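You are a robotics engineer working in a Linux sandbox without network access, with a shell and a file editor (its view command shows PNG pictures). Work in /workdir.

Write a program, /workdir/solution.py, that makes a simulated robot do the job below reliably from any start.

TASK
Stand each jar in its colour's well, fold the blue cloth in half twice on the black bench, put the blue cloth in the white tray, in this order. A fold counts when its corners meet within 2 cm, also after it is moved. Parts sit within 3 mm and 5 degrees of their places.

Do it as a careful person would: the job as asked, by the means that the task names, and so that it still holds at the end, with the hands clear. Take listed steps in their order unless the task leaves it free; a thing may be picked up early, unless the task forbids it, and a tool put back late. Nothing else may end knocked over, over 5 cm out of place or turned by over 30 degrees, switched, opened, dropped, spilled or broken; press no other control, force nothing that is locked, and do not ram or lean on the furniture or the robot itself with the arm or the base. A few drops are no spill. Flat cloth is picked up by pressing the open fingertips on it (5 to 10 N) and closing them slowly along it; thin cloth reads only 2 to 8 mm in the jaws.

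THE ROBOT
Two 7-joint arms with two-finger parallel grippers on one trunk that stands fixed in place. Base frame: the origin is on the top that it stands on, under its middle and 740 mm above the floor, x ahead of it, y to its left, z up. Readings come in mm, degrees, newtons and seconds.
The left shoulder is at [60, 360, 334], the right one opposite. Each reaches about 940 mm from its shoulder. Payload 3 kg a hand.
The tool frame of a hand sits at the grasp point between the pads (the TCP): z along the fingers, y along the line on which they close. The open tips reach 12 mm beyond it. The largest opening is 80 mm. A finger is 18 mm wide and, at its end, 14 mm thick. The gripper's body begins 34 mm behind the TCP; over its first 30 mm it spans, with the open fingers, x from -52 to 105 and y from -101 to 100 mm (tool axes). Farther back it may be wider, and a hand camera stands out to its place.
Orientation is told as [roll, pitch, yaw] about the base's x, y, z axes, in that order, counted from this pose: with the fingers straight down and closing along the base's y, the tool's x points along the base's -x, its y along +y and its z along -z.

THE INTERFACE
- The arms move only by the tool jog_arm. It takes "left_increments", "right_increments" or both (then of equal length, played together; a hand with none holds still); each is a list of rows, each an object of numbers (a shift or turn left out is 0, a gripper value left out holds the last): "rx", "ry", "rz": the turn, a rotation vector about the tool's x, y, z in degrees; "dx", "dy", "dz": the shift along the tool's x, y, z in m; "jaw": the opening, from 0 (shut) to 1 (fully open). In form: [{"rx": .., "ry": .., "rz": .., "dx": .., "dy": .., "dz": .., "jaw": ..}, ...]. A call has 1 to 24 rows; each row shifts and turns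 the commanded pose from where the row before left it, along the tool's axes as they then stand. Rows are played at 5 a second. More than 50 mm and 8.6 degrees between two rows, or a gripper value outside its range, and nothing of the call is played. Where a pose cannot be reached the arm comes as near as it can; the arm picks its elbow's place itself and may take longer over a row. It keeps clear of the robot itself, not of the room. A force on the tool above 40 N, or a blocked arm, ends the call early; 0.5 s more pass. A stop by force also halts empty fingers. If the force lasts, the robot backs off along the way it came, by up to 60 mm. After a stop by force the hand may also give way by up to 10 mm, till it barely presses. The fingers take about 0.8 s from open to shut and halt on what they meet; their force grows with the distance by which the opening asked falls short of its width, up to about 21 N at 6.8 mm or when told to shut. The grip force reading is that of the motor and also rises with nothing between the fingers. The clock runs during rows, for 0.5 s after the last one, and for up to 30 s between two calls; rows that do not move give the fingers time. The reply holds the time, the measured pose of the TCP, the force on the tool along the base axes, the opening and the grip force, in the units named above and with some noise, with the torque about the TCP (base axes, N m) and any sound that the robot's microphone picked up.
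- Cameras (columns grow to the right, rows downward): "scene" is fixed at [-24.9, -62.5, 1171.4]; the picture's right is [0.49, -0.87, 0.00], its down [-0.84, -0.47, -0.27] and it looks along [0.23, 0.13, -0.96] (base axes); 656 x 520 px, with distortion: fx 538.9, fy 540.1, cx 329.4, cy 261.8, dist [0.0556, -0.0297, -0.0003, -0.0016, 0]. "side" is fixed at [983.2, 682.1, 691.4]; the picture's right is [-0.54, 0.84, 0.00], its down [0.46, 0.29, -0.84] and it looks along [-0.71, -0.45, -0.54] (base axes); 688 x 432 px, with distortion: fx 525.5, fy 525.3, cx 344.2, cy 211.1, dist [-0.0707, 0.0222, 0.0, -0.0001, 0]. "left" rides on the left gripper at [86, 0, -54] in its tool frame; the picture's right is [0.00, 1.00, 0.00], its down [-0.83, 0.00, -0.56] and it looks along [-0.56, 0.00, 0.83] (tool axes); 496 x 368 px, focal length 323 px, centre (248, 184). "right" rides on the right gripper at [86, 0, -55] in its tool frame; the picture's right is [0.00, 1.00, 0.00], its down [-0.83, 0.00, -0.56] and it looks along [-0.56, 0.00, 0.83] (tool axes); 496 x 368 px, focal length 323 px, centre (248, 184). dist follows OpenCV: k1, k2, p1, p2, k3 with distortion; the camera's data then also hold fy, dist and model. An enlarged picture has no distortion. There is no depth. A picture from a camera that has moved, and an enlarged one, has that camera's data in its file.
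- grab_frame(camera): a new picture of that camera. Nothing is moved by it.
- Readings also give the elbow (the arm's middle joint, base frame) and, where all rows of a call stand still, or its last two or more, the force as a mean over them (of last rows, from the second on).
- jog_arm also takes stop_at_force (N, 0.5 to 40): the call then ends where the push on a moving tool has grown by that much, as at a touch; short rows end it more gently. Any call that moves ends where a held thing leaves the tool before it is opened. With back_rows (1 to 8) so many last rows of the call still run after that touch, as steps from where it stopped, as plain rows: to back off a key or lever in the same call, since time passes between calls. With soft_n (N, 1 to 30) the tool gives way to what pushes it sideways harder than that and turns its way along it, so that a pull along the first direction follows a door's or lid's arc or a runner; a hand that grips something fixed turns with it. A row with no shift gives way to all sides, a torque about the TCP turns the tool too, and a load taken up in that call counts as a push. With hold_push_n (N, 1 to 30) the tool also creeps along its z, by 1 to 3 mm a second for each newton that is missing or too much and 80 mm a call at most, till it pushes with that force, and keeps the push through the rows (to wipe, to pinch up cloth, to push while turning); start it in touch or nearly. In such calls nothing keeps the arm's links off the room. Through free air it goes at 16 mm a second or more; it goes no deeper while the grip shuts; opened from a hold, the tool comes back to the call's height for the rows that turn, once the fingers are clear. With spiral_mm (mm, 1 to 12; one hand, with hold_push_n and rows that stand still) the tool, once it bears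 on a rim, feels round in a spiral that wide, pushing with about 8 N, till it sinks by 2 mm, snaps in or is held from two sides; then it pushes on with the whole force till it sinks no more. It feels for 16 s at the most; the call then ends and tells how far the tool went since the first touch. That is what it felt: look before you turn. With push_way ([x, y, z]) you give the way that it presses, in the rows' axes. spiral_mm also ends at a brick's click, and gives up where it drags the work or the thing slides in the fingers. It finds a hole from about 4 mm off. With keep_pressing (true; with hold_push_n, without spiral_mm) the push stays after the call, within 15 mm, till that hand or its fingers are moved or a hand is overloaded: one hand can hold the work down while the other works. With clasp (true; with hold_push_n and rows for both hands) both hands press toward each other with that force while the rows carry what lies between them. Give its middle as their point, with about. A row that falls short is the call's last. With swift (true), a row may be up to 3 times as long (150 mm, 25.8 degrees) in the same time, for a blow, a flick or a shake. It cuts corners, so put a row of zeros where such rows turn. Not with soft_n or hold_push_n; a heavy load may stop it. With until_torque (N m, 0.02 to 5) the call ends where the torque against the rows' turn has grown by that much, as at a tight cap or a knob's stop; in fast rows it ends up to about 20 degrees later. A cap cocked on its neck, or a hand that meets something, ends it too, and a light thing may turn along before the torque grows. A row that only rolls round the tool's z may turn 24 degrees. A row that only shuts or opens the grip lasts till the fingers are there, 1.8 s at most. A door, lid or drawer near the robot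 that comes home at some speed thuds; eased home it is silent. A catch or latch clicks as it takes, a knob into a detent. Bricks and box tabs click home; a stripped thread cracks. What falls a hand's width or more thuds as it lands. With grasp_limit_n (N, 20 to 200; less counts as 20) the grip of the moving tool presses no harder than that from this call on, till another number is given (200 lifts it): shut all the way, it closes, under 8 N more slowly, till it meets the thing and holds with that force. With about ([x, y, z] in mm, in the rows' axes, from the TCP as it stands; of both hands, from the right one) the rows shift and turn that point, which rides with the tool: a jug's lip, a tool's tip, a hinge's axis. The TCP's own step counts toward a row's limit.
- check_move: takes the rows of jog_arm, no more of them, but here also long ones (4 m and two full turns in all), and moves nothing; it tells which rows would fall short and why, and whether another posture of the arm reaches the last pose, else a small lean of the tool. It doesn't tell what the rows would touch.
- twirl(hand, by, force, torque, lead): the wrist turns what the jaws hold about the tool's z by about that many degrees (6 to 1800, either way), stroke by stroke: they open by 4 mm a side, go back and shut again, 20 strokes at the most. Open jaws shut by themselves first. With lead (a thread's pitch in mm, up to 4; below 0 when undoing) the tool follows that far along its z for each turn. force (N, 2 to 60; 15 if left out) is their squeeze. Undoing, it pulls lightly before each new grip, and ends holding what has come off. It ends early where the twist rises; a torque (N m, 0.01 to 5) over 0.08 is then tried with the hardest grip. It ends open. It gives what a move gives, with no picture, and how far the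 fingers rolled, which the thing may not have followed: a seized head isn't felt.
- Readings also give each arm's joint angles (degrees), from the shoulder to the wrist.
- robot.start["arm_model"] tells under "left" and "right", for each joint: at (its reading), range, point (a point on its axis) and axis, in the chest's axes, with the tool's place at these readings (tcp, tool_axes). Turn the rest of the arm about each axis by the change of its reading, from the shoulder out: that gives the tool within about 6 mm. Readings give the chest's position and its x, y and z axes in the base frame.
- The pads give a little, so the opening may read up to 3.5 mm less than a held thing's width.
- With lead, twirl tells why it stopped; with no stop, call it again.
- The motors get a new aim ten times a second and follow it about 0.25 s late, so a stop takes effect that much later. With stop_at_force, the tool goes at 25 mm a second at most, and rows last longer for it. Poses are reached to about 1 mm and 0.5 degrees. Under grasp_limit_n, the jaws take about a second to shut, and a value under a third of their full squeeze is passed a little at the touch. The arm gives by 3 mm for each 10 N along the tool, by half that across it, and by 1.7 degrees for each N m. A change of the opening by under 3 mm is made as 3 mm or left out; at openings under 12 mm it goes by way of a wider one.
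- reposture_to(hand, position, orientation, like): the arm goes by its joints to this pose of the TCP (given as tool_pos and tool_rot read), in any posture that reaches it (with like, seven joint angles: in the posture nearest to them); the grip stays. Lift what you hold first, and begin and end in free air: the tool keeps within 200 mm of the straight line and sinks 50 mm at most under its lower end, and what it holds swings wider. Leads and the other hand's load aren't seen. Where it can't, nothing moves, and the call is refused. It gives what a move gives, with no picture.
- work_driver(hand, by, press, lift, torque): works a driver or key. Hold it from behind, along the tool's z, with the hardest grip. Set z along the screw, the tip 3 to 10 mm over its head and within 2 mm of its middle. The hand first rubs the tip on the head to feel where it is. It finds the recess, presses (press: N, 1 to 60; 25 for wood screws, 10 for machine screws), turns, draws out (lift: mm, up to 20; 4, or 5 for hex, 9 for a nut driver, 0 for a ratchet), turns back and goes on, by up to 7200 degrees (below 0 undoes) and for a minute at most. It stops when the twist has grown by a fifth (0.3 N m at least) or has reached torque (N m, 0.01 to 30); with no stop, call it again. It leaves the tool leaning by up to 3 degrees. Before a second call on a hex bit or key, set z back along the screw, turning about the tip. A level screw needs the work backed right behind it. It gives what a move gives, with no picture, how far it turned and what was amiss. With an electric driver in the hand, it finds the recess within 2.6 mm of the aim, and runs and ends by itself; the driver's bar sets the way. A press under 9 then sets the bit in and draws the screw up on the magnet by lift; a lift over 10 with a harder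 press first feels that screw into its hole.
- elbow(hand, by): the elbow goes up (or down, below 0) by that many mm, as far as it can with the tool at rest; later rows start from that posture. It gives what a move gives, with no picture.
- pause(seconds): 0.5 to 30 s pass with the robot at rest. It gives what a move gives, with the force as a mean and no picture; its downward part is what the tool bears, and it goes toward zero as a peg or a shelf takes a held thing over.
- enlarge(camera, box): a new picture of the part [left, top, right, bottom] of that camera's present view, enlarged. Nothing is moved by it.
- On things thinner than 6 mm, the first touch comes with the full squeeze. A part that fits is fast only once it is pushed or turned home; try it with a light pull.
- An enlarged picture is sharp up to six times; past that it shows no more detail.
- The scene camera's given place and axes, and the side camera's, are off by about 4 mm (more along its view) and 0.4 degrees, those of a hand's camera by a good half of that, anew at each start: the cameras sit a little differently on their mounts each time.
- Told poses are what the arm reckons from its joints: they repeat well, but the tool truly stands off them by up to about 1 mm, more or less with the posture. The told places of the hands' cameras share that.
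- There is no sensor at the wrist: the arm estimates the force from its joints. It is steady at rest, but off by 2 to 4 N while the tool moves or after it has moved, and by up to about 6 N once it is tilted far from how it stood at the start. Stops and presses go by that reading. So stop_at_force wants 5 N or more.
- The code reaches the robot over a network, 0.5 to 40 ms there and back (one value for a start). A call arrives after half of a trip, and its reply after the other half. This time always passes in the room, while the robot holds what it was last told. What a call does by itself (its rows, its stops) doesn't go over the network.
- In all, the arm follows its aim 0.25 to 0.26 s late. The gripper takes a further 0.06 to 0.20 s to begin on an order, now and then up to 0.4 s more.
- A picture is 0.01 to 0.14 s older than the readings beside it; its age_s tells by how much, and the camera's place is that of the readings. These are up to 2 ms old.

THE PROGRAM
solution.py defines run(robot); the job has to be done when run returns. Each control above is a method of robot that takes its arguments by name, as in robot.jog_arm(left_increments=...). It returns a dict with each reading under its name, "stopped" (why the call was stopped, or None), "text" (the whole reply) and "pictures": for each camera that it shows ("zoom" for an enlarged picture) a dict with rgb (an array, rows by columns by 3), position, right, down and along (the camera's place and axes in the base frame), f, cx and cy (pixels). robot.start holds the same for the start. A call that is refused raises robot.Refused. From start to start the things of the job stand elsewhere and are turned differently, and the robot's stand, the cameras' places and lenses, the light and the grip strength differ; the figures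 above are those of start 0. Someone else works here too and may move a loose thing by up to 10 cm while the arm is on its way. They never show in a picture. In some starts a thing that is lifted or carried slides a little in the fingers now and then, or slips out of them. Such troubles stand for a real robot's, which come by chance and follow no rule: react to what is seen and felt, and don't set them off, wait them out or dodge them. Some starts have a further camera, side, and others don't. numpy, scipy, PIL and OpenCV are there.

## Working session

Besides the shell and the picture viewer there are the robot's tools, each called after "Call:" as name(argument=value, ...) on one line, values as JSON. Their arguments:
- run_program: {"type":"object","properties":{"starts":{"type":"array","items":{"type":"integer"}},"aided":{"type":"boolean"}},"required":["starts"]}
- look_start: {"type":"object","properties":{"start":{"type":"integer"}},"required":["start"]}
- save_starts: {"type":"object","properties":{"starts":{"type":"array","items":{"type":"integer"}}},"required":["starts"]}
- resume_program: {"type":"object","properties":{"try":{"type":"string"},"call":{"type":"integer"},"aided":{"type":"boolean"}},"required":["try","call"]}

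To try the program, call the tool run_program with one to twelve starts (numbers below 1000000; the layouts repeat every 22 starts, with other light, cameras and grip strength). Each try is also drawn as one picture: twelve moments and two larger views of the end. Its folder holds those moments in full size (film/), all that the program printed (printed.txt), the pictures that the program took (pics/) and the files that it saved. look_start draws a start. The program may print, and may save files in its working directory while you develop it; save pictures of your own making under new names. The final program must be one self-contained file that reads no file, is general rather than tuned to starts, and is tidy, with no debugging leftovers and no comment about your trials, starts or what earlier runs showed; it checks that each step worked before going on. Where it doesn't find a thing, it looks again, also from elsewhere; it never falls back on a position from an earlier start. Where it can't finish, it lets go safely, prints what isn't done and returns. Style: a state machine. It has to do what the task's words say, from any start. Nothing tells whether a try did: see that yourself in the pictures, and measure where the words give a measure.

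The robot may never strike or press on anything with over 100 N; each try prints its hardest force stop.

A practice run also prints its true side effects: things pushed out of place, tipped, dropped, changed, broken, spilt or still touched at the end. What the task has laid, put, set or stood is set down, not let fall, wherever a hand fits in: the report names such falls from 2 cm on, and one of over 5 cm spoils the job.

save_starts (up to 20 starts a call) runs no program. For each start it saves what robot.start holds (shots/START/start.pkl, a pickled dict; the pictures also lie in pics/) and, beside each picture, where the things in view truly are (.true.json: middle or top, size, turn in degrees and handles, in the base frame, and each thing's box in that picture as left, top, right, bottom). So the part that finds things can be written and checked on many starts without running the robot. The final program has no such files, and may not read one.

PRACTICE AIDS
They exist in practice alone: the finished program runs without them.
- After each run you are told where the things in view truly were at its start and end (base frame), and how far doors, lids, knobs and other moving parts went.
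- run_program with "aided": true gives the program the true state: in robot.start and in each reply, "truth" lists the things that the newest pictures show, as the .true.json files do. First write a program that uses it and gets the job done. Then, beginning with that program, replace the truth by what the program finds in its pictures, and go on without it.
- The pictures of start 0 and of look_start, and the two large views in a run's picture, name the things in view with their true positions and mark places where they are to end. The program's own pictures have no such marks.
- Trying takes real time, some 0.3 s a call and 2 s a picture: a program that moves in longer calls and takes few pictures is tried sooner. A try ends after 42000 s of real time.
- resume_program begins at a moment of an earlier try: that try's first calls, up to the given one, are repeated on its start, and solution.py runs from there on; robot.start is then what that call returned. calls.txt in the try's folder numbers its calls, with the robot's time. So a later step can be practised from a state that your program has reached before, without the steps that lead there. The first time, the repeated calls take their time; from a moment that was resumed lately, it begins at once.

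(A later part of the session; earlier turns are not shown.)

```bash
cd /workdir; cat src/40_jars.py src/50_cloth.py
```

```text
# ---------------------------------------------------------------- the jars

PARKED = {hand: at((490, 600 * SIDE[hand]), 400, attitude()) for hand in HANDS}
SURVEYS = [{"left": at((x, left), z, attitude(0, CAMERA_LEAN)),
            "right": at((x, right), z, attitude(0, CAMERA_LEAN))}
           for x, left, right, z in ((440, 420, -110, 360), (510, 200, -260, 300),
                                     (380, 540, 60, 400), (400, 260, -200, 440))]
CALIBRATION_VIEWS = {  # yaw, pitch and distance
    "left": ((-10, 34, 450), (-30, 10, 180), (-130, 15, 180), (-140, 15, 380), (-80, 30, 260), (-100, 0, 220)),
    "right": ((10, 34, 450), (10, 25, 190), (-60, 25, 200), (-60, 34, 380), (50, 20, 260), (0, 10, 240))}


class JarSteps:
    """The states that stand the jars in their wells. The left hand does it; the right one
    only brings a jar nearer that the left cannot reach."""

    def __init__(self, arms):
        self.arms = arms
        self.wells, self.jars = {}, {}
        self.put, self.seated = set(), set()
        self.heap = None
        self.colour = self.hand = self.well_attitude = None
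        self.surveys = 0

    def note_wells(self, view):
        for colour in set(JAR_COLOURS) - self.seated:
            ring = find_ring(view, colour)
            if ring is not None:
                self.wells[colour] = ring

    def note_jars(self, view):
        """Notes of each jar in view whether it is in its well, or else where it stands."""
        for colour in JAR_COLOURS:
            well = find_seated_jar(view, colour)
            if well is not None and colour in self.put:
                self.wells[colour] = well
                self.seated.add(colour)
                self.jars.pop(colour, None)
            elif (lid := find_lid(view, colour)) is not None:
                self.seated.discard(colour)
                self.jars[colour] = lid
            elif colour not in self.seated and (lying := find_lying_jar(view, colour)):
                self.jars.setdefault(colour, lying[0])

    def obstacles(self):
        """Rows of x, y and radius for all that stands about, but for the jar in work."""
        discs = [(*xy, LID_RADIUS) for colour, xy in self.jars.items() if colour != self.colour]
        discs += [(*xy, 48.0) for xy in self.wells.values()]
        if self.heap is not None:
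            discs += [(*xy, 0.0) for xy in self.heap[::4]]
        return np.array(discs)

    def room(self, start, end):
        discs = self.obstacles()
        return (gap_to_line(discs[:, :2], start, end) - discs[:, 2]).min()

    def survey(self):
        """Looks over the bench with both hands' cameras, from another place each time."""
        arms = self.arms
        poses = SURVEYS[self.surveys % len(SURVEYS)]
        self.surveys += 1
        arms.rise(TRAVEL_Z + 50, *HANDS)
        arms.move({hand: [poses[hand]] for hand in HANDS}, opening=60)
        views = [arms.look(hand) for hand in ("right", "left")]
        for view in views:
            self.note_wells(view)
        for view in views:
            self.note_jars(view)
        self.heap = max((o for o in map(find_cloth, views) if o is not None), key=area, default=None)
        DEV.log("survey", list(self.wells), list(self.jars), self.seated)  # DEV
        if len(self.wells) < len(JAR_COLOURS):
            return self.survey
        return self.calibrate

    def calibrate(self):
        """Views the wells from several sides to learn how each hand's camera truly sits."""
        arms = self.arms
        middle = np.append(np.mean(list(self.wells.values()), 0), HOLDER_TOP)
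        for hand in [hand for hand in ("right", "left") if hand not in arms.fix]:
            self.park(OTHER[hand])
            pictures = []
            for yaw, pitch, distance in CALIBRATION_VIEWS[hand]:
                pose = eased(hand, looking_at(middle, distance, yaw, pitch))
                if arms.can_reach({hand: [pose]}) and not arms.play({hand: [pose]}):
                    pictures.append(arms.look(hand).picture)
                if len(pictures) > 3 and (fix := calibrated(pictures)) is not None:
                    arms.fix[hand] = fix
                    DEV.log("fix", hand, fix, len(pictures))  # DEV
                    for picture in pictures:
                        self.note_wells(View(picture, fix))
                    break
        return self.choose_jar if "left" in arms.fix else self.survey

    def park(self, hand):
        if norm(self.arms.aim[hand].p - PARKED[hand].p) > 20:
            self.arms.rise(TRAVEL_Z + 50, hand)
            self.arms.go(hand, PARKED[hand])

    def choose_jar(self):
        """Takes next the jar that has the most room about it."""
        if len(self.seated) == len(JAR_COLOURS):
            return self.check_jars
        if not self.jars:
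            return self.survey

        def room_about(colour):
            self.colour = colour
            return self.room(self.jars[colour], self.jars[colour])

        self.colour = max(self.jars, key=room_about)
        return self.approach_jar

    def grasp_attitudes(self, hand, xy):
        """Ways to turn the hand over a jar: those with room for the fingers come first."""
        def merit(yaw):
            reach = 37 * towards(yaw + 90)
            room = min(self.room(xy + reach, xy + reach), self.room(xy - reach, xy - reach))
            return min(room, 30) - 0.05 * abs(yaw + 100 * SIDE[hand])

        yaws = [SIDE[hand] * yaw for yaw in range(-180, 1, 15)]
        return [attitude(yaw) for yaw in sorted(yaws, key=merit, reverse=True)]

    def come_over(self, xy, z, attitudes):
        """Brings over that place the first hand that can go down to z there in one of
        attitudes(hand); tells whether there is one."""
        arms = self.arms
        for hand in HANDS:
            self.park(OTHER[hand])
            now = arms.aim[hand]
            for R in attitudes(hand):
                way = [at(now.p, max(now.p[2], TRAVEL_Z), now.R), at(xy, TRAVEL_Z, R), at(xy, 85, R)]
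                if arms.can_reach({hand: way + [at(xy, z, R)]}):
                    self.hand = hand
                    arms.go(hand, *way, opening=60)
                    return True
        return False

    def approach_jar(self):
        xy = self.jars[self.colour]
        if not self.come_over(xy, JAR_GRIP_Z, lambda hand: self.grasp_attitudes(hand, xy)):
            del self.jars[self.colour]
            raise Trouble("no hand reaches the %s jar" % self.colour)
        return self.grasp_jar

    def grasp_jar(self):
        """Looks before the fingers go down and again before they shut."""
        arms, hand, colour = self.arms, self.hand, self.colour
        R, expected = arms.aim[hand].R, self.jars.pop(colour)
        view = arms.look(hand)
        xy = find_lid(view, colour)
        if xy is None:
            arms.go(hand, eased(hand, looking_at([*expected, LID_RADIUS], 260, yaw_of(hand, R), 25)))
            return self.grasp_lying_jar
        self.jars[colour] = xy
        if norm(xy - expected) > 15:
            return self.approach_jar
        arms.go(hand, at(xy, 62, R))
        met = arms.feel(hand, at(xy, JAR_GRIP_Z, R), 8)
        between_fingers = find_lid(arms.look(hand), colour)
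        DEV.log("grasp", colour, xy, between_fingers, met)  # DEV
        if arms.pose(hand).p[2] > JAR_GRIP_Z + 4 or (between_fingers is not None and norm(between_fingers - xy) > 6):
            arms.go(hand, at(xy, 85, R))
            return self.grasp_jar
        arms.grip(0, hand)
        if not self.holds_jar():
            raise Trouble("the %s jar is not in the fingers" % colour)
        del self.jars[colour]
        return self.carry_jar if hand == "left" else self.bring_jar_nearer

    def grasp_lying_jar(self):
        """Takes a jar that lies on its side by the lid. Where there is room the hand leans over
        the lid's top, so that it can turn the jar upright."""
        arms, colour = self.arms, self.colour
        view = arms.look(self.hand)
        lying = find_lying_jar(view, colour)
        if lying is None or find_lid(view, colour) is not None:
            self.note_jars(view)
            return self.survey
        lid, axis = lying
        xy = lid - 4 * towards(axis)
        attitudes = [attitude(axis), attitude(axis + 180)]
        leaning = (self.room(lid + 50 * towards(axis), lid + 110 * towards(axis)) > 25
                   and self.come_over(xy, LYING_GRIP_Z, lambda hand: [attitude(axis + 180, -24)]))
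        if not (leaning or self.come_over(xy, LYING_GRIP_Z, lambda hand: attitudes)):
            raise Trouble("no hand reaches the %s jar" % colour)
        hand, R = self.hand, arms.aim[self.hand].R
        lying = find_lying_jar(arms.look(hand), colour)
        DEV.log("lying", lid, axis, lying, leaning, hand)  # DEV
        if lying is None or norm(lying[0] - lid) > 12:
            return self.survey
        arms.go(hand, at(xy, 52, R), opening=54)
        arms.feel(hand, at(xy, LYING_GRIP_Z, R), 8)
        arms.grip(0, hand)
        if not self.holds_jar():
            raise Trouble("the %s jar is not in the fingers" % colour)
        spot = max((np.array([450.0, y]) for y in range(-150, 251, 20)),
                   key=lambda spot: min(self.room(spot - [0, 70], spot + [0, 70]), 60) - 0.02 * norm(spot - xy))
        if leaning:
            self.set_jar_down(spot, attitude(0, 62), JAR_GRIP_Z - 3)
        else:
            self.set_jar_down(spot, attitude(-90 if R[:2, 0] @ towards(axis) > 0 else 90 * SIDE[hand] - 180), LYING_GRIP_Z)
        return self.approach_jar

    def holds_jar(self):
        return abs(self.arms.opening(self.hand) - 2 * LID_RADIUS) < 4.5

    def carrying_way(self, goal, R, z=JAR_GRIP_Z):
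        """The way to a place with the jar in hand: round what stands about and just off the
        bench, or over it where there is no such way."""
        now = self.arms.aim[self.hand]
        start = now.p[:2]

        def clear(via):
            return min(self.room(start + min(norm(via - start), 20) * unit(via - start), via),
                       self.room(via, goal)) > 42

        vias = [np.array([x, y], float) for x in range(290, 491, 25) for y in range(-350, 201, 25)]
        vias = [(start + goal) / 2] + sorted(vias, key=lambda via: norm(via - start) + norm(goal - via))
        via = next(filter(clear, vias), None)
        if via is None or now.p[2] > z + 25:
            return [at(start, z + 55, now.R), at(goal, z + 55, R)]
        halfway = between(self.hand, now, at(goal, z, R), 2)[0]
        return [at(start, z + 10, now.R), at(via, z + 10, halfway.R), at(goal, z + 10, R)]

    def set_jar_down(self, spot, R, z):
        """Sets the jar in hand down there by feel, and backs off along the fingers."""
        arms, hand = self.arms, self.hand
        arms.go(hand, *self.carrying_way(spot, R, max(z, JAR_GRIP_Z)), at(spot, z + 10, R), step=35.0)
        arms.feel(hand, at(spot, z - 0.5, R), 6, step=2.0)
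        arms.grip(60, hand)
        arms.go(hand, shifted(arms.aim[hand], -45 * R[:, 2]))
        arms.rise(TRAVEL_Z, hand)
        self.jars[self.colour] = spot

    def bring_jar_nearer(self):
        """Stands the jar in hand on the nearest free spot that the left hand can come to."""
        now = self.arms.aim[self.hand]
        spots = [np.array([x, y], float) for x in range(290, 451, 20) for y in range(-150, 151, 20)]
        spot = max(spots, key=lambda xy: min(self.room(xy, xy), 70) - 0.02 * norm(xy - now.p[:2]))
        self.set_jar_down(spot, now.R, JAR_GRIP_Z)
        return self.approach_jar

    def carry_jar(self):
        arms, well = self.arms, self.wells[self.colour]
        before = well + [95, 0]
        over = HOLDER_TOP + JAR_GRIP_Z + 13
        for yaw in (-120, -105, -135, -90, -70):
            R = attitude(yaw)
            way = self.carrying_way(before, R)
            height = max(over, way[-1].p[2])
            way += [at(before, height, R), at(well, height, R), at(well, over, R)]
            if arms.can_reach({"left": way + [at(well, WELL_FLOOR + JAR_GRIP_Z, R)]}):
                arms.go("left", *way, step=35.0)
                return self.seat_jar
        raise Trouble("the %s well is out of reach" % self.colour)

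    def seat_jar(self):
        """Sets the jar's foot over the ring by sight and lowers it by feel."""
        arms, colour = self.arms, self.colour
        R, drop = arms.aim["left"].R, JAR_GRIP_Z
        for nudge in ((0, 0), (0, 0), (1.5, 0), (-1.5, 0), (0, 1.5), (0, -1.5)):
            if not self.holds_jar():
                raise Trouble("the %s jar has slipped out" % colour)
            view, expected = arms.look("left"), self.wells[colour]
            self.note_wells(view)
            offset = foot_offset(view, arms.pose("left"), drop)
            DEV.log("seat", colour, expected, self.wells[colour], offset)  # DEV
            if norm(self.wells[colour] - expected) > 10:
                arms.rise(JAR_GRIP_Z + 62, "left")
                return self.carry_jar
            xy = self.wells[colour] + R[:2, :2] @ nudge - (0 if offset is None else offset)
            arms.go("left", at(xy, HOLDER_TOP + drop + 5, R))
            if not arms.feel("left", at(xy, HOLDER_TOP + drop - 6, R), 6, step=2.0):
                arms.feel("left", at(xy, WELL_FLOOR + drop, R), 7, step=2.5)
            z = arms.pose("left").p[2]
            if z < WELL_FLOOR + drop + 7 and self.holds_jar():
                return self.release_jar
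            drop = max(JAR_GRIP_Z, z - HOLDER_TOP)
            arms.rise(HOLDER_TOP + drop + 13, "left")
        raise Trouble("the %s jar does not go in" % colour)

    def release_jar(self):
        arms = self.arms
        arms.grip(46, "left")
        self.put.add(self.colour)
        arms.rise(TRAVEL_Z, "left")
        view = arms.look("left")
        self.note_wells(view)
        self.note_jars(view)
        DEV.log("released", self.colour, self.seated, self.jars, {k: (t["centre"], t["tilt"]) for k, t in DEV.truth.items() if "jar" in k})  # DEV
        return self.choose_jar

    def check_jars(self):
        """Looks down on the holder once more, to see all four jars in their wells."""
        arms = self.arms
        middle = np.append(np.mean(list(self.wells.values()), 0), HOLDER_TOP)
        arms.go("left", looking_at(middle, 260, -50, 25))
        self.seated.clear()
        view = arms.look("left")
        self.note_wells(view)
        self.note_jars(view)
        DEV.log("check", self.wells, self.seated, self.jars)  # DEV
        return None if len(self.seated) == len(JAR_COLOURS) else self.survey

    def recover(self):
        """Puts down a jar that is still held, and looks afresh."""
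        if self.hand and self.holds_jar():
            self.bring_jar_nearer()
        elif self.hand:
            self.arms.grip(50, self.hand)
        return self.survey


# ---------------------------------------------------------------- handling the cloth

HOVER_Z, HANG_Z = 105.0, 305.0
OVERHANG, INSET = 22.0, 15.0   # of an edge that is to be scooped, and of the fingers from its ends
SCOOP_LEAN, TOE = 55.0, 12.0
HANDS_APART = 200.0            # the least distance between the hands
ASIDE = {hand: at((520, 480 * SIDE[hand]), 360, attitude(-90 * SIDE[hand])) for hand in HANDS}

Manner = namedtuple("Manner", "opening inset z crosswise")
MANNERS = (Manner(46.0, 17.0, 12.3, False), Manner(56.0, 22.0, 11.5, False),
           Manner(50.0, 18.0, 11.3, True), Manner(64.0, 24.0, 10.8, True))
Pinch = namedtuple("Pinch", "xy closing anchor")  # closing is a heading; anchor is on the outline


def hold(hand, xy, z, line=90.0, lean=0.0, toe=0.0, low=0.0):
    """The pose with the fingertips at that place, closing across a line that heads from the
    right hand to the left. The fingers lean to point to that line's left and toe in along it.
    With `low`, half the opening, the place is that of the lower fingertip."""
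    toed = Rotation.from_euler("x", -SIDE[hand] * toe, degrees=True).as_matrix() @ attitude(-90 * SIDE[hand])
    R = turned(turned(toed, 0, lean), line - 90)
    return shifted(at(xy, z, R), low * np.sign(R[2, 1]) * R[:, 1] - TIP * R[:, 2])


def pair(middle, z, span, line=90.0, lean=0.0, toe=0.0):
    return {hand: hold(hand, middle + SIDE[hand] * span / 2 * towards(line), z, line, lean, toe)
            for hand in HANDS}


def pinch_at_corner(shape, near, closing, manner):
    """A pinch along the weave at the corner near that place; on the bias the cloth would only
    shear. A sharp point is several layers, and is taken across."""
    corner = min(shape.corners(150), key=lambda c: norm(c.xy - near), default=None)
    if corner is None or norm(corner.xy - near) > 45:
        return pinch_at_edge(shape, near, closing, manner)
    choices = [shape.inset(corner.index, way, manner.opening / 2 + 3, manner.inset) for way in (1, -1)]
    xy, along = max(choices, key=lambda choice: abs(choice[1] @ towards(closing)))
    if norm(xy - corner.xy) > manner.opening + 6:
        return Pinch(corner.xy + 30 * corner.inward, heading(corner.inward) + 90, corner.xy)
    return Pinch(xy, heading(along), corner.xy)


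def pinch_at_edge(shape, near, closing, manner):
    """A pinch that gathers the edge near that place into a ridge."""
    index = shape.nearest(near)
    middle, along = line_through(shape.stretch(index - 12, 48))
    if norm(middle - near) > 45:
        raise Trouble("the cloth's edge is not where it was seen")
    return Pinch(middle + (manner.opening / 2 + 3) * left_of(along), heading(along) + 90, middle)


def shape_in(view):
    outline = find_cloth(view)
    if outline is None or area(outline) < 900:
        raise Trouble("the cloth is not in view")
    return Shape(outline)


class ClothHands:
    """What the hands do with the cloth: pinch, slide, scoop, carry and let go of it."""

    def __init__(self, arms):
        self.arms = arms
        self.holding = set()

    def lifted(self, hand, z=HOVER_Z):
        now = self.arms.aim[hand]
        return eased(hand, at(now.p, max(now.p[2], z), now.R))

    def step_aside(self, hand):
        if norm(self.arms.aim[hand].p - ASIDE[hand].p) > 20:
            self.arms.go(hand, self.lifted(hand), ASIDE[hand])

    def look_down(self, xy, distance):
        """The left camera's view straight down on that place, with the right hand out of it."""
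        self.step_aside("right")
        self.arms.go("left", self.lifted("left"), eased("left", looking_at([*xy, 0.0], distance, 0)),
                     opening=FULL_OPENING)
        return self.arms.look("left")

    def look_from_side(self, hand, xy, distance):
        """The cloth's shape about that place, seen from above and from this hand's own side."""
        pose = looking_at([*xy, 0.0], distance, -90 * SIDE[hand], 18)
        self.arms.go(hand, self.lifted(hand), eased(hand, pose), opening=FULL_OPENING)
        return shape_in(self.arms.look(hand))

    def make_room(self, hand, xy):
        """Draws a hand that holds the cloth away from where the other one is to pinch."""
        now = self.arms.aim[hand]
        away = now.p[:2] - xy
        if norm(away) < HANDS_APART + 10:
            way = unit(unit(away) + [0, 2 * SIDE[hand]])
            self.carry({hand: shifted(now, [*(HANDS_APART + 25 - norm(away)) * way, 0])})

    def over(self, hand, pinch, yaw):
        """The hand above a pinch, turned the way round that is nearer to that yaw."""
        turn = (pinch.closing - yaw) % 180 - 90
        return attitude(yaw + turn)

    def pinch(self, hand, plan, shape, near, line=90.0):
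        """Pinches where plan() says, looking again from close above, till the cloth stays in
        the fingers. The hand is turned as near as may be to holding it across that line."""
        arms = self.arms
        for manner in MANNERS:
            pinch = plan(shape, near, line + (0 if manner.crosswise else 90), manner)
            R = self.over(hand, pinch, line - 90 - 90 * SIDE[hand])
            if OTHER[hand] in self.holding:
                self.make_room(OTHER[hand], pinch.xy)
            arms.go(hand, self.lifted(hand), eased(hand, at(pinch.xy, HOVER_Z, R)), opening=manner.opening)
            pinch = plan(shape_in(arms.look(hand)), pinch.anchor, pinch.closing, manner)
            if norm(pinch.xy - arms.aim[OTHER[hand]].p[:2]) < HANDS_APART - 10:
                raise Trouble("the hands would come too close")
            if self.gather(hand, at(pinch.xy, manner.z, self.over(hand, pinch, yaw_of(hand, R)))):
                self.holding.add(hand)
                return
            arms.go(hand, self.lifted(hand), opening=manner.opening)
            shape, near = shape_in(arms.look(hand)), pinch.anchor
        raise Trouble("the cloth does not come up in the fingers")

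    def gather(self, hand, pose):
        """Presses the open fingertips on the cloth, closes them slowly along it and lifts a
        little; tells whether the cloth is in them."""
        arms = self.arms
        arms.go(hand, at(pose.p, 34, pose.R))
        if arms.feel(hand, pose, 14):
            pose = at(pose.p, max(pose.p[2], arms.pose(hand).p[2] - 1.5), pose.R)
        for _ in range(4):
            arms.play({hand: [pose]}, step=4.0)
            if not arms.close_slowly(hand) or arms.opening(hand) < 12:
                break
        pressed = arms.opening(hand)  # DEV
        arms.play({hand: [shifted(pose, 26 * UP)]}, opening=0, step=13.0)
        DEV.log("pinched", hand, pose.p, round(yaw_of(hand, pose.R)), pressed, arms.opening(hand))  # DEV
        return self.has_cloth(hand)

    def has_cloth(self, hand):
        return 0.8 < self.arms.opening(hand) < 25

    def carry(self, *stations, step=35.0):
        """Takes the hands through these stations, each {hand: pose}, and checks their hold."""
        self.arms.move({hand: [eased(hand, station[hand]) for station in stations]
                        for hand in stations[0]}, step=step)
        if not all(map(self.has_cloth, self.holding)):
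            raise Trouble("the cloth has slipped out")

    def span(self):
        return norm((self.arms.aim["left"].p - self.arms.aim["right"].p)[:2])

    def let_go(self, *hands, away=np.zeros(2)):
        self.arms.grip(44, *hands)
        self.holding -= set(hands)
        clear = {hand: shifted(self.arms.aim[hand], [*away, 30]) for hand in hands}
        self.arms.move({hand: [eased(hand, pose), eased(hand, shifted(pose, 60 * UP))]
                        for hand, pose in clear.items()})

    def slide(self, places, shifts, layers):
        """Presses lightly on the cloth at these places, {hand: xy}, and slides it along x."""
        z = 1.25 * layers - 0.4

        def way(*stops):
            return {hand: [hold(hand, xy + [share * shifts[hand], 0], height) for share, height in stops]
                    for hand, xy in places.items()}

        self.arms.move({hand: [self.lifted(hand), *poses] for hand, poses in way((0, 95), (0, z + 14)).items()},
                       opening=30)
        self.arms.move(way((0, z)), step=5.0)
        self.arms.move(way((1, z)), step=7.0)
        self.arms.move(way((1, 95)))

    def scoop(self, lanes, edge):
        """Takes cloth that overhangs the bench's edge by its faces, each hand at its y: the
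        lower finger comes in beneath it and rises just clear of the bench."""
        arms = self.arms

        def way(*stops):
            return {hand: [hold(hand, (edge + out, y), z, 90, SCOOP_LEAN,
                                np.clip(17 - 0.08 * SIDE[hand] * y, 8, 22), low) for out, z, low in stops]
                    for hand, y in lanes.items()}

        arms.move({hand: [self.lifted(hand), *poses]
                   for hand, poses in way((31, 110, 0), (51, -32, 28)).items()}, opening=56)
        arms.move(way((7, -32, 28)), step=15.0)
        arms.move(way((8, -2, 28)), step=10.0)
        arms.grip(28, *lanes)
        arms.move(way((7, 2, 14)), step=12.0)
        arms.grip(0, *lanes)
        self.holding = set(lanes)
        DEV.log("scooped", [arms.opening(hand) for hand in lanes])  # DEV
```

```bash
cd /workdir; cat src/60_steps.py src/90_run.py; cat dev/devlog.py dev/build.py; cat dev/s.sh dev/l.sh; cat dev/w2.py
```

```text
# ---------------------------------------------------------------- the cloth's states

LANE_X = 400.0
LEAST_READING = {1: 0.8, 2: 2.35, 4: 4.0}   # of the opening, with so many layers in the jaws


class ClothSteps:
    """The states that spread the cloth, fold it twice and lay it in the tray.

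    Whatever hangs lowest from the fingers is a corner, and the corner that hangs lowest from
    another corner and a point on a far edge is its neighbour: so three regrasps bring one whole
    edge between the hands. For the folds the cloth is scooped up where it overhangs the bench,
    which takes all its layers and leaves no ridge in them."""

    def __init__(self, arms, wells):
        self.arms, self.hands = arms, ClothHands(arms)
        self.clear_y = max(xy[1] for xy in wells) + 55   # the holder ends short of this
        self.middle = WORK_MIDDLE.copy()
        self.edge = self.tray = self.shape = None
        self.folds = self.rounds = self.lays = self.scoops = self.searches = 0
        self.keeper = "left"                              # the hand that keeps hold of a corner
        self.side = CLOTH_SIDE
        self.overhangs, self.lanes = {}, {}

    def view_cloth(self, distance):
        """Looks down on the whole cloth, and on the bench's edge before it."""
        for _ in range(3):
            view = self.hands.look_down(np.clip(self.middle, (390, -150), (440, 450)), distance)
            self.shape = shape_in(view)
            self.middle = self.shape.middle
            edge = find_bench_edge(view)
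            DEV.log("view", edge, round(self.shape.area / 973), self.shape.box_corners().tolist() and self.shape.box_corners().round().astype(int).tolist())  # DEV
            self.edge = self.edge or edge
            if self.edge and view.shows(view.project(np.insert(self.shape.points, 2, 0, axis=1)), 3).all():
                return
            distance = 520
        if not self.edge:
            raise Trouble("the bench's edge is not in view")

    # spreading

    def has_front_edge(self, shape):
        """Whether a whole edge of the cloth lies flat and square at its front."""
        right, left = shape.box()[:2]
        corners = shape.box_corners()[:2]
        side = corners[1] - corners[0]
        square = all(abs(shape.corner_at(index).angle - 92) < 18 for index in (right, left))
        straight = gap_to_line(shape.side(right, left), *corners).max() < 10
        placed = np.all(np.abs(corners - [self.edge - 35, 20]) < (70, 240))
        DEV.log("inspect", norm(side), square, straight, placed, round(shape.area / 973))  # DEV
        return (square and straight and placed and abs(norm(side) - CLOTH_SIDE) < 12
                and shape.area > 0.45 * CLOTH_SIDE ** 2)

    def inspect(self):
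        self.folds = self.scoops = 0
        self.view_cloth(470)
        return self.take_front_edge if self.has_front_edge(self.shape) else self.pick_up

    def pick_up(self):
        """Takes the cloth by the end that is easiest to reach."""
        end = min(self.shape.ends(), key=lambda end: norm(end.xy - (LANE_X, 0)))
        self.keeper = "left" if end.xy[1] > -60 else "right"
        self.hands.step_aside(OTHER[self.keeper])
        self.hands.pinch(self.keeper, pinch_at_corner, self.shape, end.xy)
        return self.draw_out

    def draw_out(self):
        """Hangs the cloth from one hand and lays it down, trailing, towards that hand's side."""
        hands, hand, way = self.hands, self.keeper, SIDE[self.keeper]
        self.rounds += 1
        self.lays = 0
        hands.step_aside(OTHER[hand])
        hands.carry({hand: hands.lifted(hand, 170)}, {hand: hold(hand, (LANE_X, -170 * way), 420)})
        DEV.snap(self.arms)  # DEV
        hands.carry({hand: hold(hand, (LANE_X, 40 * way), 250)}, {hand: hold(hand, (LANE_X, 265 * way), 45)})
        return self.take_tail

    def take_tail(self):
        """The trailing end is a corner. If the cloth trails short it does not hang by a corner
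        yet, and the free hand takes over by that one; else it takes an edge beside it."""
        hands, keeper, free = self.hands, self.keeper, OTHER[self.keeper]
        shape = hands.look_from_side(free, (LANE_X, 30 * SIDE[free]), 340)
        tail = shape.farthest(towards(90 * SIDE[free]))
        held, tip = self.arms.aim[keeper].p[:2], shape.points[tail]
        DEV.log("trails", norm(tip - held))  # DEV
        if norm(tip - held) < 300:
            hands.let_go(keeper)
            hands.step_aside(keeper)
            self.keeper = free
            hands.pinch(free, pinch_at_corner, shape, tip)
            return self.draw_out
        spots = np.array([shape.stretch(tail, way * 110)[-1] for way in (1, -1)])
        hands.pinch(free, pinch_at_edge, shape, spots[gap_to_line(spots, held, tip).argmax()])
        return self.lay_in

    def lay_in(self):
        """Stretches the cloth between the hands, lowers it before the bench and draws it in
        over the edge, which smooths it and leaves its farthest corner trailing."""
        arms, hands = self.arms, self.hands
        self.lays += 1
        left, right = (arms.aim[hand].p[:2] for hand in HANDS)
        span, line = hands.span() - 5, heading(left - right)
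        middle = np.array([self.edge - 75, 15.0])
        hands.carry({hand: hands.lifted(hand, 150) for hand in HANDS},
                    pair((middle + (left + right) / 2) / 2, 230, span, (line + 90) / 2),
                    pair(middle, HANG_Z, span))
        arms.raise_elbows()
        arms.play({hand: [pose] for hand, pose in pair(middle, HANG_Z, 400).items()}, step=5.0, stop_at_force=5)
        DEV.log("stretched", span, hands.span())  # DEV
        span = max(hands.span() - 9, HANDS_APART)
        hands.carry(pair(middle, HANG_Z, span))
        DEV.snap(arms)  # DEV
        stations = ((41, HANG_Z), (41, 130), (-114, 120), (-235, 100))
        hands.carry(*[pair(np.array([self.edge + x, 15.0]), z, span) for x, z in stations], step=32.0)
        hands.carry(pair(np.array([self.edge - 230, 15.0 + 20 * SIDE[self.keeper]]), 40, span), step=25.0)
        hands.let_go(OTHER[self.keeper])
        return self.take_neighbour

    def take_neighbour(self):
        """The corner that trails is a neighbour of the one that is held."""
        hands, keeper, free = self.hands, self.keeper, OTHER[self.keeper]
        shape = hands.look_from_side(free, (self.edge - 110, 15.0), 400)
        if self.has_front_edge(shape):
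            hands.let_go(keeper)
            self.middle = shape.middle
            return self.inspect
        held = self.arms.aim[keeper].p[:2]
        tip = shape.points[shape.farthest(towards(15 * SIDE[keeper]))]
        DEV.log("neighbour", tip, norm(tip - held))  # DEV
        if self.lays > 2 or norm(tip - held) > CLOTH_SIDE + 10 or tip[0] < held[0] + 50:
            return self.draw_out
        hands.pinch(free, pinch_at_corner, shape, tip, heading(SIDE[keeper] * (held - tip)))
        return self.lay_in

    # folding

    def take_front_edge(self):
        """Slides the cloth's front edge out over the bench's and scoops it up."""
        hands, layers = self.hands, 2 ** self.folds
        right, left = self.shape.box_corners()[:2]
        if self.folds == 0:
            self.side = norm(left - right)
        if self.folds < 2:
            self.lanes = {"left": left[1] - INSET, "right": right[1] + INSET}
        else:
            self.lanes = {"left": left[1] - 50}
        front = self.shape.side(*self.shape.box()[:2])
        self.overhangs = {hand: np.median(front[np.argsort(np.abs(front[:, 1] - y))[:9], 0]) - self.edge
                          for hand, y in self.lanes.items()}
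        DEV.log("front", self.lanes, self.overhangs)  # DEV
        self.scoops += 1
        if self.scoops > 4:
            return self.pick_up
        # What droops over the edge hides its length, so it is drawn back and looked at again.
        drooping = max(self.overhangs.values()) > (4 if layers == 1 else OVERHANG + 6)
        shifts = {hand: -35.0 if drooping else OVERHANG - out for hand, out in self.overhangs.items()}
        if max(map(abs, shifts.values())) > 4:
            if layers == 1:
                places = {hand: np.array([self.edge + self.overhangs[hand] - 60, y - 10 * SIDE[hand]])
                          for hand, y in self.lanes.items()}
            else:
                places = {"left": np.array([self.edge + self.overhangs["left"] - 65, (left + right)[1] / 2])}
                shifts = dict.fromkeys(shifts, np.mean(list(shifts.values())))
            hands.slide(places, shifts, layers)
            self.overhangs = {hand: out + shifts[hand] for hand, out in self.overhangs.items()}
        if drooping:
            return self.look_again
        hands.scoop(self.lanes, self.edge)
        if min(map(self.arms.opening, self.lanes)) < LEAST_READING[layers]:
            hands.let_go(*self.lanes, away=np.array([40.0, 0.0]))
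            return self.look_again
        return (self.first_fold, self.second_fold, self.lay_in_tray)[self.folds]

    def look_again(self):
        self.view_cloth(430)
        return self.take_front_edge

    def lift_front_edge(self, z, lean=0.0):
        self.hands.carry(*[{hand: hold(hand, (self.edge - back, y), height, 90, leaning, TOE)
                            for hand, y in self.lanes.items()}
                           for back, height, leaning in ((20, 110, 35), (40, z, lean))])

    def first_fold(self):
        """Turns the hanging sheet by a quarter and folds it along the bench, so that one end
        of the strip overhangs the front."""
        span = self.lanes["left"] - self.lanes["right"] + 4
        front = self.edge + OVERHANG - INSET + 1
        self.lift_front_edge(HANG_Z)
        self.arms.raise_elbows()
        self.hands.carry(pair(np.array([front - 105, self.clear_y + 90]), HANG_Z + 15, span, 45, 0, TOE / 2))
        short = {hand: out + 2 for hand, out in self.overhangs.items()}
        self.fold(0.0, towards(90), self.clear_y + self.side / 2, {"left": front, "right": front - span},
                  0.0, short, 16.0, 15.0)
        return self.check_fold

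    def second_fold(self):
        self.lift_front_edge(HANG_Z)
        self.arms.raise_elbows()
        short = {"left": self.overhangs["left"] + 9, "right": self.overhangs["right"] + 5}
        self.fold(90.0, towards(0), self.edge - 39, self.lanes, TOE, short, 22.0, 22.0)
        return self.check_fold

    def fold(self, line, ahead, tail, lanes, toe, short, low, lean):
        """Lays the hanging cloth's lower half down with its end near `tail`, measured along
        `ahead`, and carries the held edge back till the fingertips are `short` of that end."""
        arms, hands = self.arms, self.hands
        across = towards(line)
        backward = np.sign(ahead @ towards(line - 90))

        def station(marks, z, leaning=0.0):
            return {hand: hold(hand, marks[hand] * ahead + lanes[hand] * across, z, line, backward * leaning, toe)
                    for hand in HANDS}

        def from_tail(by, z, leaning=0.0):
            return station(dict.fromkeys(HANDS, tail + by), z, leaning)

        def lower_edge():
            seen = {hand: find_lower_edge(arms.look(hand), arms.aim[hand].p[:2], ahead, -SIDE[hand] * across)
                    for hand in HANDS}
            DEV.log("lower edge", seen)  # DEV
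            if None in seen.values() or max(abs(mark - tail) for mark in seen.values()) > 45:
                raise Trouble("the lower half does not lie as it should")
            return seen

        length = self.side - 17
        trailing = -20.0 if line == 0 else 0.0
        hands.carry(from_tail(60, length + 12, trailing), step=30.0)
        hands.carry(from_tail(25, length - 20, trailing), from_tail(-62, length - 33, trailing),
                    from_tail(-172, 135), from_tail(-132, 112), from_tail(-88, 88), step=25.0)
        marks = lower_edge()
        hands.carry(station({hand: marks[hand] - short[hand] - 26 for hand in HANDS}, 52, 0.7 * lean), step=15.0)
        for _ in range(3):
            marks = {hand: mark - short[hand] for hand, mark in lower_edge().items()}
            goal = station(marks, low, lean)
            if max(norm(goal[hand].p - arms.aim[hand].p) for hand in HANDS) < 2.5:
                break
            hands.carry(goal, step=12.0)
        hands.let_go(*HANDS, away=15 * ahead)
        self.middle = np.mean([marks[hand] * ahead + lanes[hand] * across for hand in HANDS], 0) - 50 * ahead

    def is_folded(self, folds):
        """Whether the outline last seen is the rectangle that so many good folds leave."""
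        shape = self.shape
        wanted = sorted([self.side / 2, self.side / (1 if folds == 1 else 2)])
        DEV.log("folded?", np.sort(shape.sides) - wanted, shape.area / shape.sides.prod())  # DEV
        return np.abs(np.sort(shape.sides) - wanted).max() < 14 and shape.area > 0.9 * shape.sides.prod()

    def check_fold(self):
        self.view_cloth(400)
        if not self.is_folded(self.folds + 1):
            return self.pick_up
        self.folds += 1
        self.scoops = 0
        return self.take_front_edge if self.folds == 1 else self.look_for_tray

    # into the tray

    def look_for_tray(self):
        places = ((340, 520), (300, 620), (400, 420), (420, 640))
        place = np.array(places[self.searches % len(places)], float)
        self.searches += 1
        self.tray = find_tray(self.hands.look_down(place, 480), place)
        return self.look_again if self.tray else self.look_for_tray

    def tray_station(self, along, z, lean):
        """The left hand over the tray, so far along that one of its axes which points away
        from the arm."""
        outward = heading(self.tray.middle - (60, 360))
        turn = outward + (self.tray.turn - outward + 45) % 90 - 45
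        xy = self.tray.middle + along * towards(turn) + 14 * towards(turn + 90)
        return {"left": hold("left", xy, z, turn + 90, lean)}

    def lay_in_tray(self):
        arms, hands = self.arms, self.hands
        self.lift_front_edge(210, 25)
        hands.carry(self.tray_station(70, 215, 25), step=30.0)
        self.tray = find_tray(arms.look("left"), self.tray.middle) or self.tray
        hands.carry(self.tray_station(-55, 205, 30), self.tray_station(-55, 175, 30), step=25.0)
        arms.wait(0.5)
        hands.carry(*[self.tray_station(*stop) for stop in ((-40, 135, 30), (10, 80, 28), (33, 38, 24), (46, 28, 22))],
                    step=15.0)
        ahead = self.tray_station(15, 0, 0)["left"].p - self.tray_station(0, 0, 0)["left"].p
        hands.let_go("left", away=ahead[:2])
        return self.check_tray

    def check_tray(self):
        view = self.hands.look_down(np.maximum(self.tray.middle, (320, 0)), 430)
        self.shape = Shape(find_cloth(view, TRAY_FLOOR + 8))
        self.middle = self.shape.middle
        self.tray = find_tray(view, self.tray.middle) or self.tray
        DEV.log("in tray", outside_tray(self.tray, self.shape.points).max(), self.is_folded(2))  # DEV
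        return None

    def recover(self):
        """Cloth that is still held is drawn out afresh from one hand; else it is looked for."""
        arms, hands = self.arms, self.hands
        held = [hand for hand in (self.keeper, OTHER[self.keeper])
                if hand in hands.holding and hands.has_cloth(hand)]
        hands.holding = set(held[:1])
        free = [hand for hand in HANDS if hand not in hands.holding]
        arms.grip(44, *free)
        arms.play({hand: [hands.lifted(hand, 140)] for hand in free})
        arms.raise_elbows()
        if not held:
            return self.inspect
        self.keeper = held[0]
        return self.draw_out


# ---------------------------------------------------------------- the state machine

def work(robot, part, state, steps):
    """Runs one part's states until one names no successor; tells whether that was reached."""
    for _ in range(steps):
        DEV.log("STATE", state.__name__)  # DEV
        if state.__name__ in ("pick_up", "draw_out", "take_neighbour", "take_tail") and part.arms.readings["clock"] > DEV.limit: return False  # DEV
        try:
            state = state()
        except (Trouble, robot.Refused) as trouble:
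            DEV.log("TROUBLE", trouble)  # DEV
            state = part.recover
        if state is None:
            return True
    return False


def run(robot):
    arms = Arms(robot)
    jars = JarSteps(arms)
    if not work(robot, jars, jars.survey, 90):
        print("Not done: the jars are not all in their wells, and the cloth is not folded.")
        return
    cloth = ClothSteps(arms, list(jars.wells.values()))
    if not work(robot, cloth, cloth.inspect, 60):
        print("Not done: the cloth is not folded twice and in the tray.")
import pickle, time, numpy as np
from scipy.spatial.transform import Rotation as _R
_M=pickle.load(open('/workdir/shots/0/start.pkl','rb'))['arm_model']
def skeleton(h,q):
    m=_M[h]; P=np.array(m['point']+[m['tcp']],float); Ax=np.array(m['axis'],float)
    for j in range(7):
        r=_R.from_rotvec(Ax[j]/np.linalg.norm(Ax[j])*(q[j]-m['at'][j]),degrees=True).as_matrix()
        P[j+1:]=(P[j+1:]-P[j])@r.T+P[j]; Ax[j+1:]=Ax[j+1:]@r.T
    P[:,2]+=334; d=(P[7]-P[6])/np.linalg.norm(P[7]-P[6])
    pts=[P[0]-[0,0,300],P[0],P[2],P[3],P[4],P[7]-207*d,P[7]-100*d]
    return np.vstack([np.linspace(a,b,12) for a,b in zip(pts,pts[1:])])
class _Dev:
    def __init__(s):
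        s.f=open('log.txt','w',buffering=1); s.n=0; s.limit=290; s.t=time.time(); s.truth={}; s.pk=open('pics.pkl','wb')
    def log(s,*a):
        with np.printoptions(precision=1,suppress=True,linewidth=200): print(*a,file=s.f)
    def reply(s,arms,r):
        t=time.time(); L=arms.readings
        for h in ('left','right'):
            q=np.radians(L[h+'_joint angles']); x=60+316*np.sin(q[1])*np.cos(q[0])
            if x<-120 or q[3]>np.radians(172): s.log('WARN posture',h,round(x),L[h+'_joint angles'],L[h+'_tool_pos'])
        a,b=(skeleton(h,L[h+'_joint angles']) for h in ('left','right')); D=np.linalg.norm(a[:,None]-b,axis=2)
        if D.min()<165: s.log('WARN arms',round(D.min()),np.array(np.unravel_index(D.argmin(),D.shape))/12)
        s.log('  t%.1f (%.0fs)'%(L['clock'],t-s.t),*[f"{h[0].upper()} {np.round(L[h+'_tool_pos']).astype(int).tolist()}{np.round(L[h+'_tool_rot']).astype(int).tolist()} F{np.round(L[h+'_wrist_force']).astype(int).tolist()} o{L[h+'_opening']} q{np.round(L[h+'_joint angles']).astype(int).tolist()}".replace(', ',',') for h in ('left','right')],r['stopped'] or '', *[f'{k}={r[k]}' for k in r if not k.startswith(('left_','right_','chest','clock','text','pictures','stopped','truth','left joints','right joints','stops so'))]); s.text=r['text']; s.t=t
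    def picture(s,arms,cam,r):
        for t in r.get('truth',[]): s.truth[t['name']]=t
        pickle.dump(dict(cam=cam,pic=r['pictures'][cam],fix=arms.fix.get(cam,np.zeros(6)),truth=r.get('truth'),read={k:v for k,v in arms.readings.items() if k.startswith(('left_','right_','clock'))}),s.pk); s.pk.flush()
        c=[t for t in r.get('truth',[]) if 'cloth' in t['name']]
        new=c and c[0]['own_corners']!=getattr(s,'oc',0); s.oc=c[0]['own_corners'] if c else 0
        s.log('  pic',s.n,cam,*([np.array(c[0]['own_corners']).astype(int).tolist(),c[0]['top_z'],c[0]['lies_open']] if new else [])); s.n+=1
    def snap(s,arms):
        cam='side' if 'side' in arms.robot.start['pictures'] else 'scene'
        s.picture(arms,cam,arms.robot.grab_frame(camera=cam))
DEV=_Dev()
import sys,glob,re
final='final' in sys.argv
extra=[a for a in sys.argv[1:] if a.endswith('.py')]
txt=''.join(open(f).read() for f in sorted(glob.glob('/workdir/src/*.py')))
if final:
    txt=''.join(l for l in txt.splitlines(True) if not l.rstrip().endswith('# DEV'))
else:
    txt=txt.replace('HANDS = (','import sys; sys.path.insert(0,"/workdir/dev")\nfrom devlog import DEV\nHANDS = (',1)
    for e in extra: txt+='\n\n'+open(e).read()
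open('/workdir/solution.py','w').write(txt.rstrip()+'\n')
compile(txt,'solution.py','exec')
#!/bin/bash
# short story of the cloth part of each run
for d in /workdir/runs/$1*; do echo "== $(basename $d)"; awk '/STATE inspect/{f=1} f' $d/log.txt | grep -E '^(STATE|TROUBLE|pinched|scooped|stretched|SHORT|WARN|inspect|trails|neighbour|folded|in tray|front|lower)|stopped in' | sed 's/ q\[[^]]*\]//g; s/np.float64(//g; s/np.True_/T/g; s/np.False_/F/g; s/\(\.[0-9]\)[0-9]*/\1/g; s/^  \(t[0-9.]*\).*stopped in row/\1 STOP/; s/STATE /\n>/; s/the force on the tool changed.*/touch/; s/the force on the tool//; s/(the readings.*//; s/; the commanded.*//; s/\(WARN posture [a-z]* [-0-9]*\).*/\1/' | grep -v 'hand): touch' | tr '\n' ' ' | sed 's/  >/\n>/g; s/  */ /g' | cut -c1-${2:-220}; echo; done
#!/bin/bash
grep -v '^  pic [0-9]* [a-z]*$' /workdir/runs/$1*/log.txt | sed 's/ q\[[^]]*\]//g; s/array(//g; s/np.float64(//g; s/\.0\b//g; s/, /,/g; s/stopped in row/STOP/; s/the force on the tool//' | cut -c1-${2:-150}
# w2.py RUNPREFIX COLS W starts STATE[,STATE] [which] : the k-th picture(s) taken in these states
import sys; sys.path.insert(0,'/workdir/dev')
import cv2,re
from lib import *; from mont import mont
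a=sys.argv[1:]; ims=[]
want={x.split(':')[0]:[int(k) for k in x.split(':')[1:]] or [0] for x in a[4].split(',')}
for s in a[3].split(','):
    d=glob.glob(f'/workdir/runs/{a[0]}_start{s}')[0]; P=pics(d); st=None; n=0
    for l in open(d+'/log.txt'):
        if l.startswith('STATE'): st=l.split()[1]; n=0
        m=re.match(r'  pic (\d+)',l)
        if m:
            if n in want.get(st,[]):
                k=int(m[1]); p=P[k]; im=p['pic']['rgb'][...,::-1].copy(); v=view(p)
                for t in p['truth'] or []:
                    if 'cloth' in t['name']:
                        for j,c in enumerate(v.project(np.array(t['own_corners']))):
                            if abs(c).max()<2000:
                                cv2.circle(im,tuple(map(int,c)),3,(0,0,255),-1); cv2.putText(im,str(j),(int(c[0])+5,int(c[1])-3),0,0.6,(0,255,255),2)
                if p['cam']=='side': im=im[20:330,60:478]
                cv2.putText(im,f"s{s} {k} {st}",(4,20),0,0.6,(0,255,0),2); ims.append(cv2.resize(im,(496,368)))
            n+=1
mont(ims,'/workdir/view/m.png',int(a[1]),int(a[2]))
```

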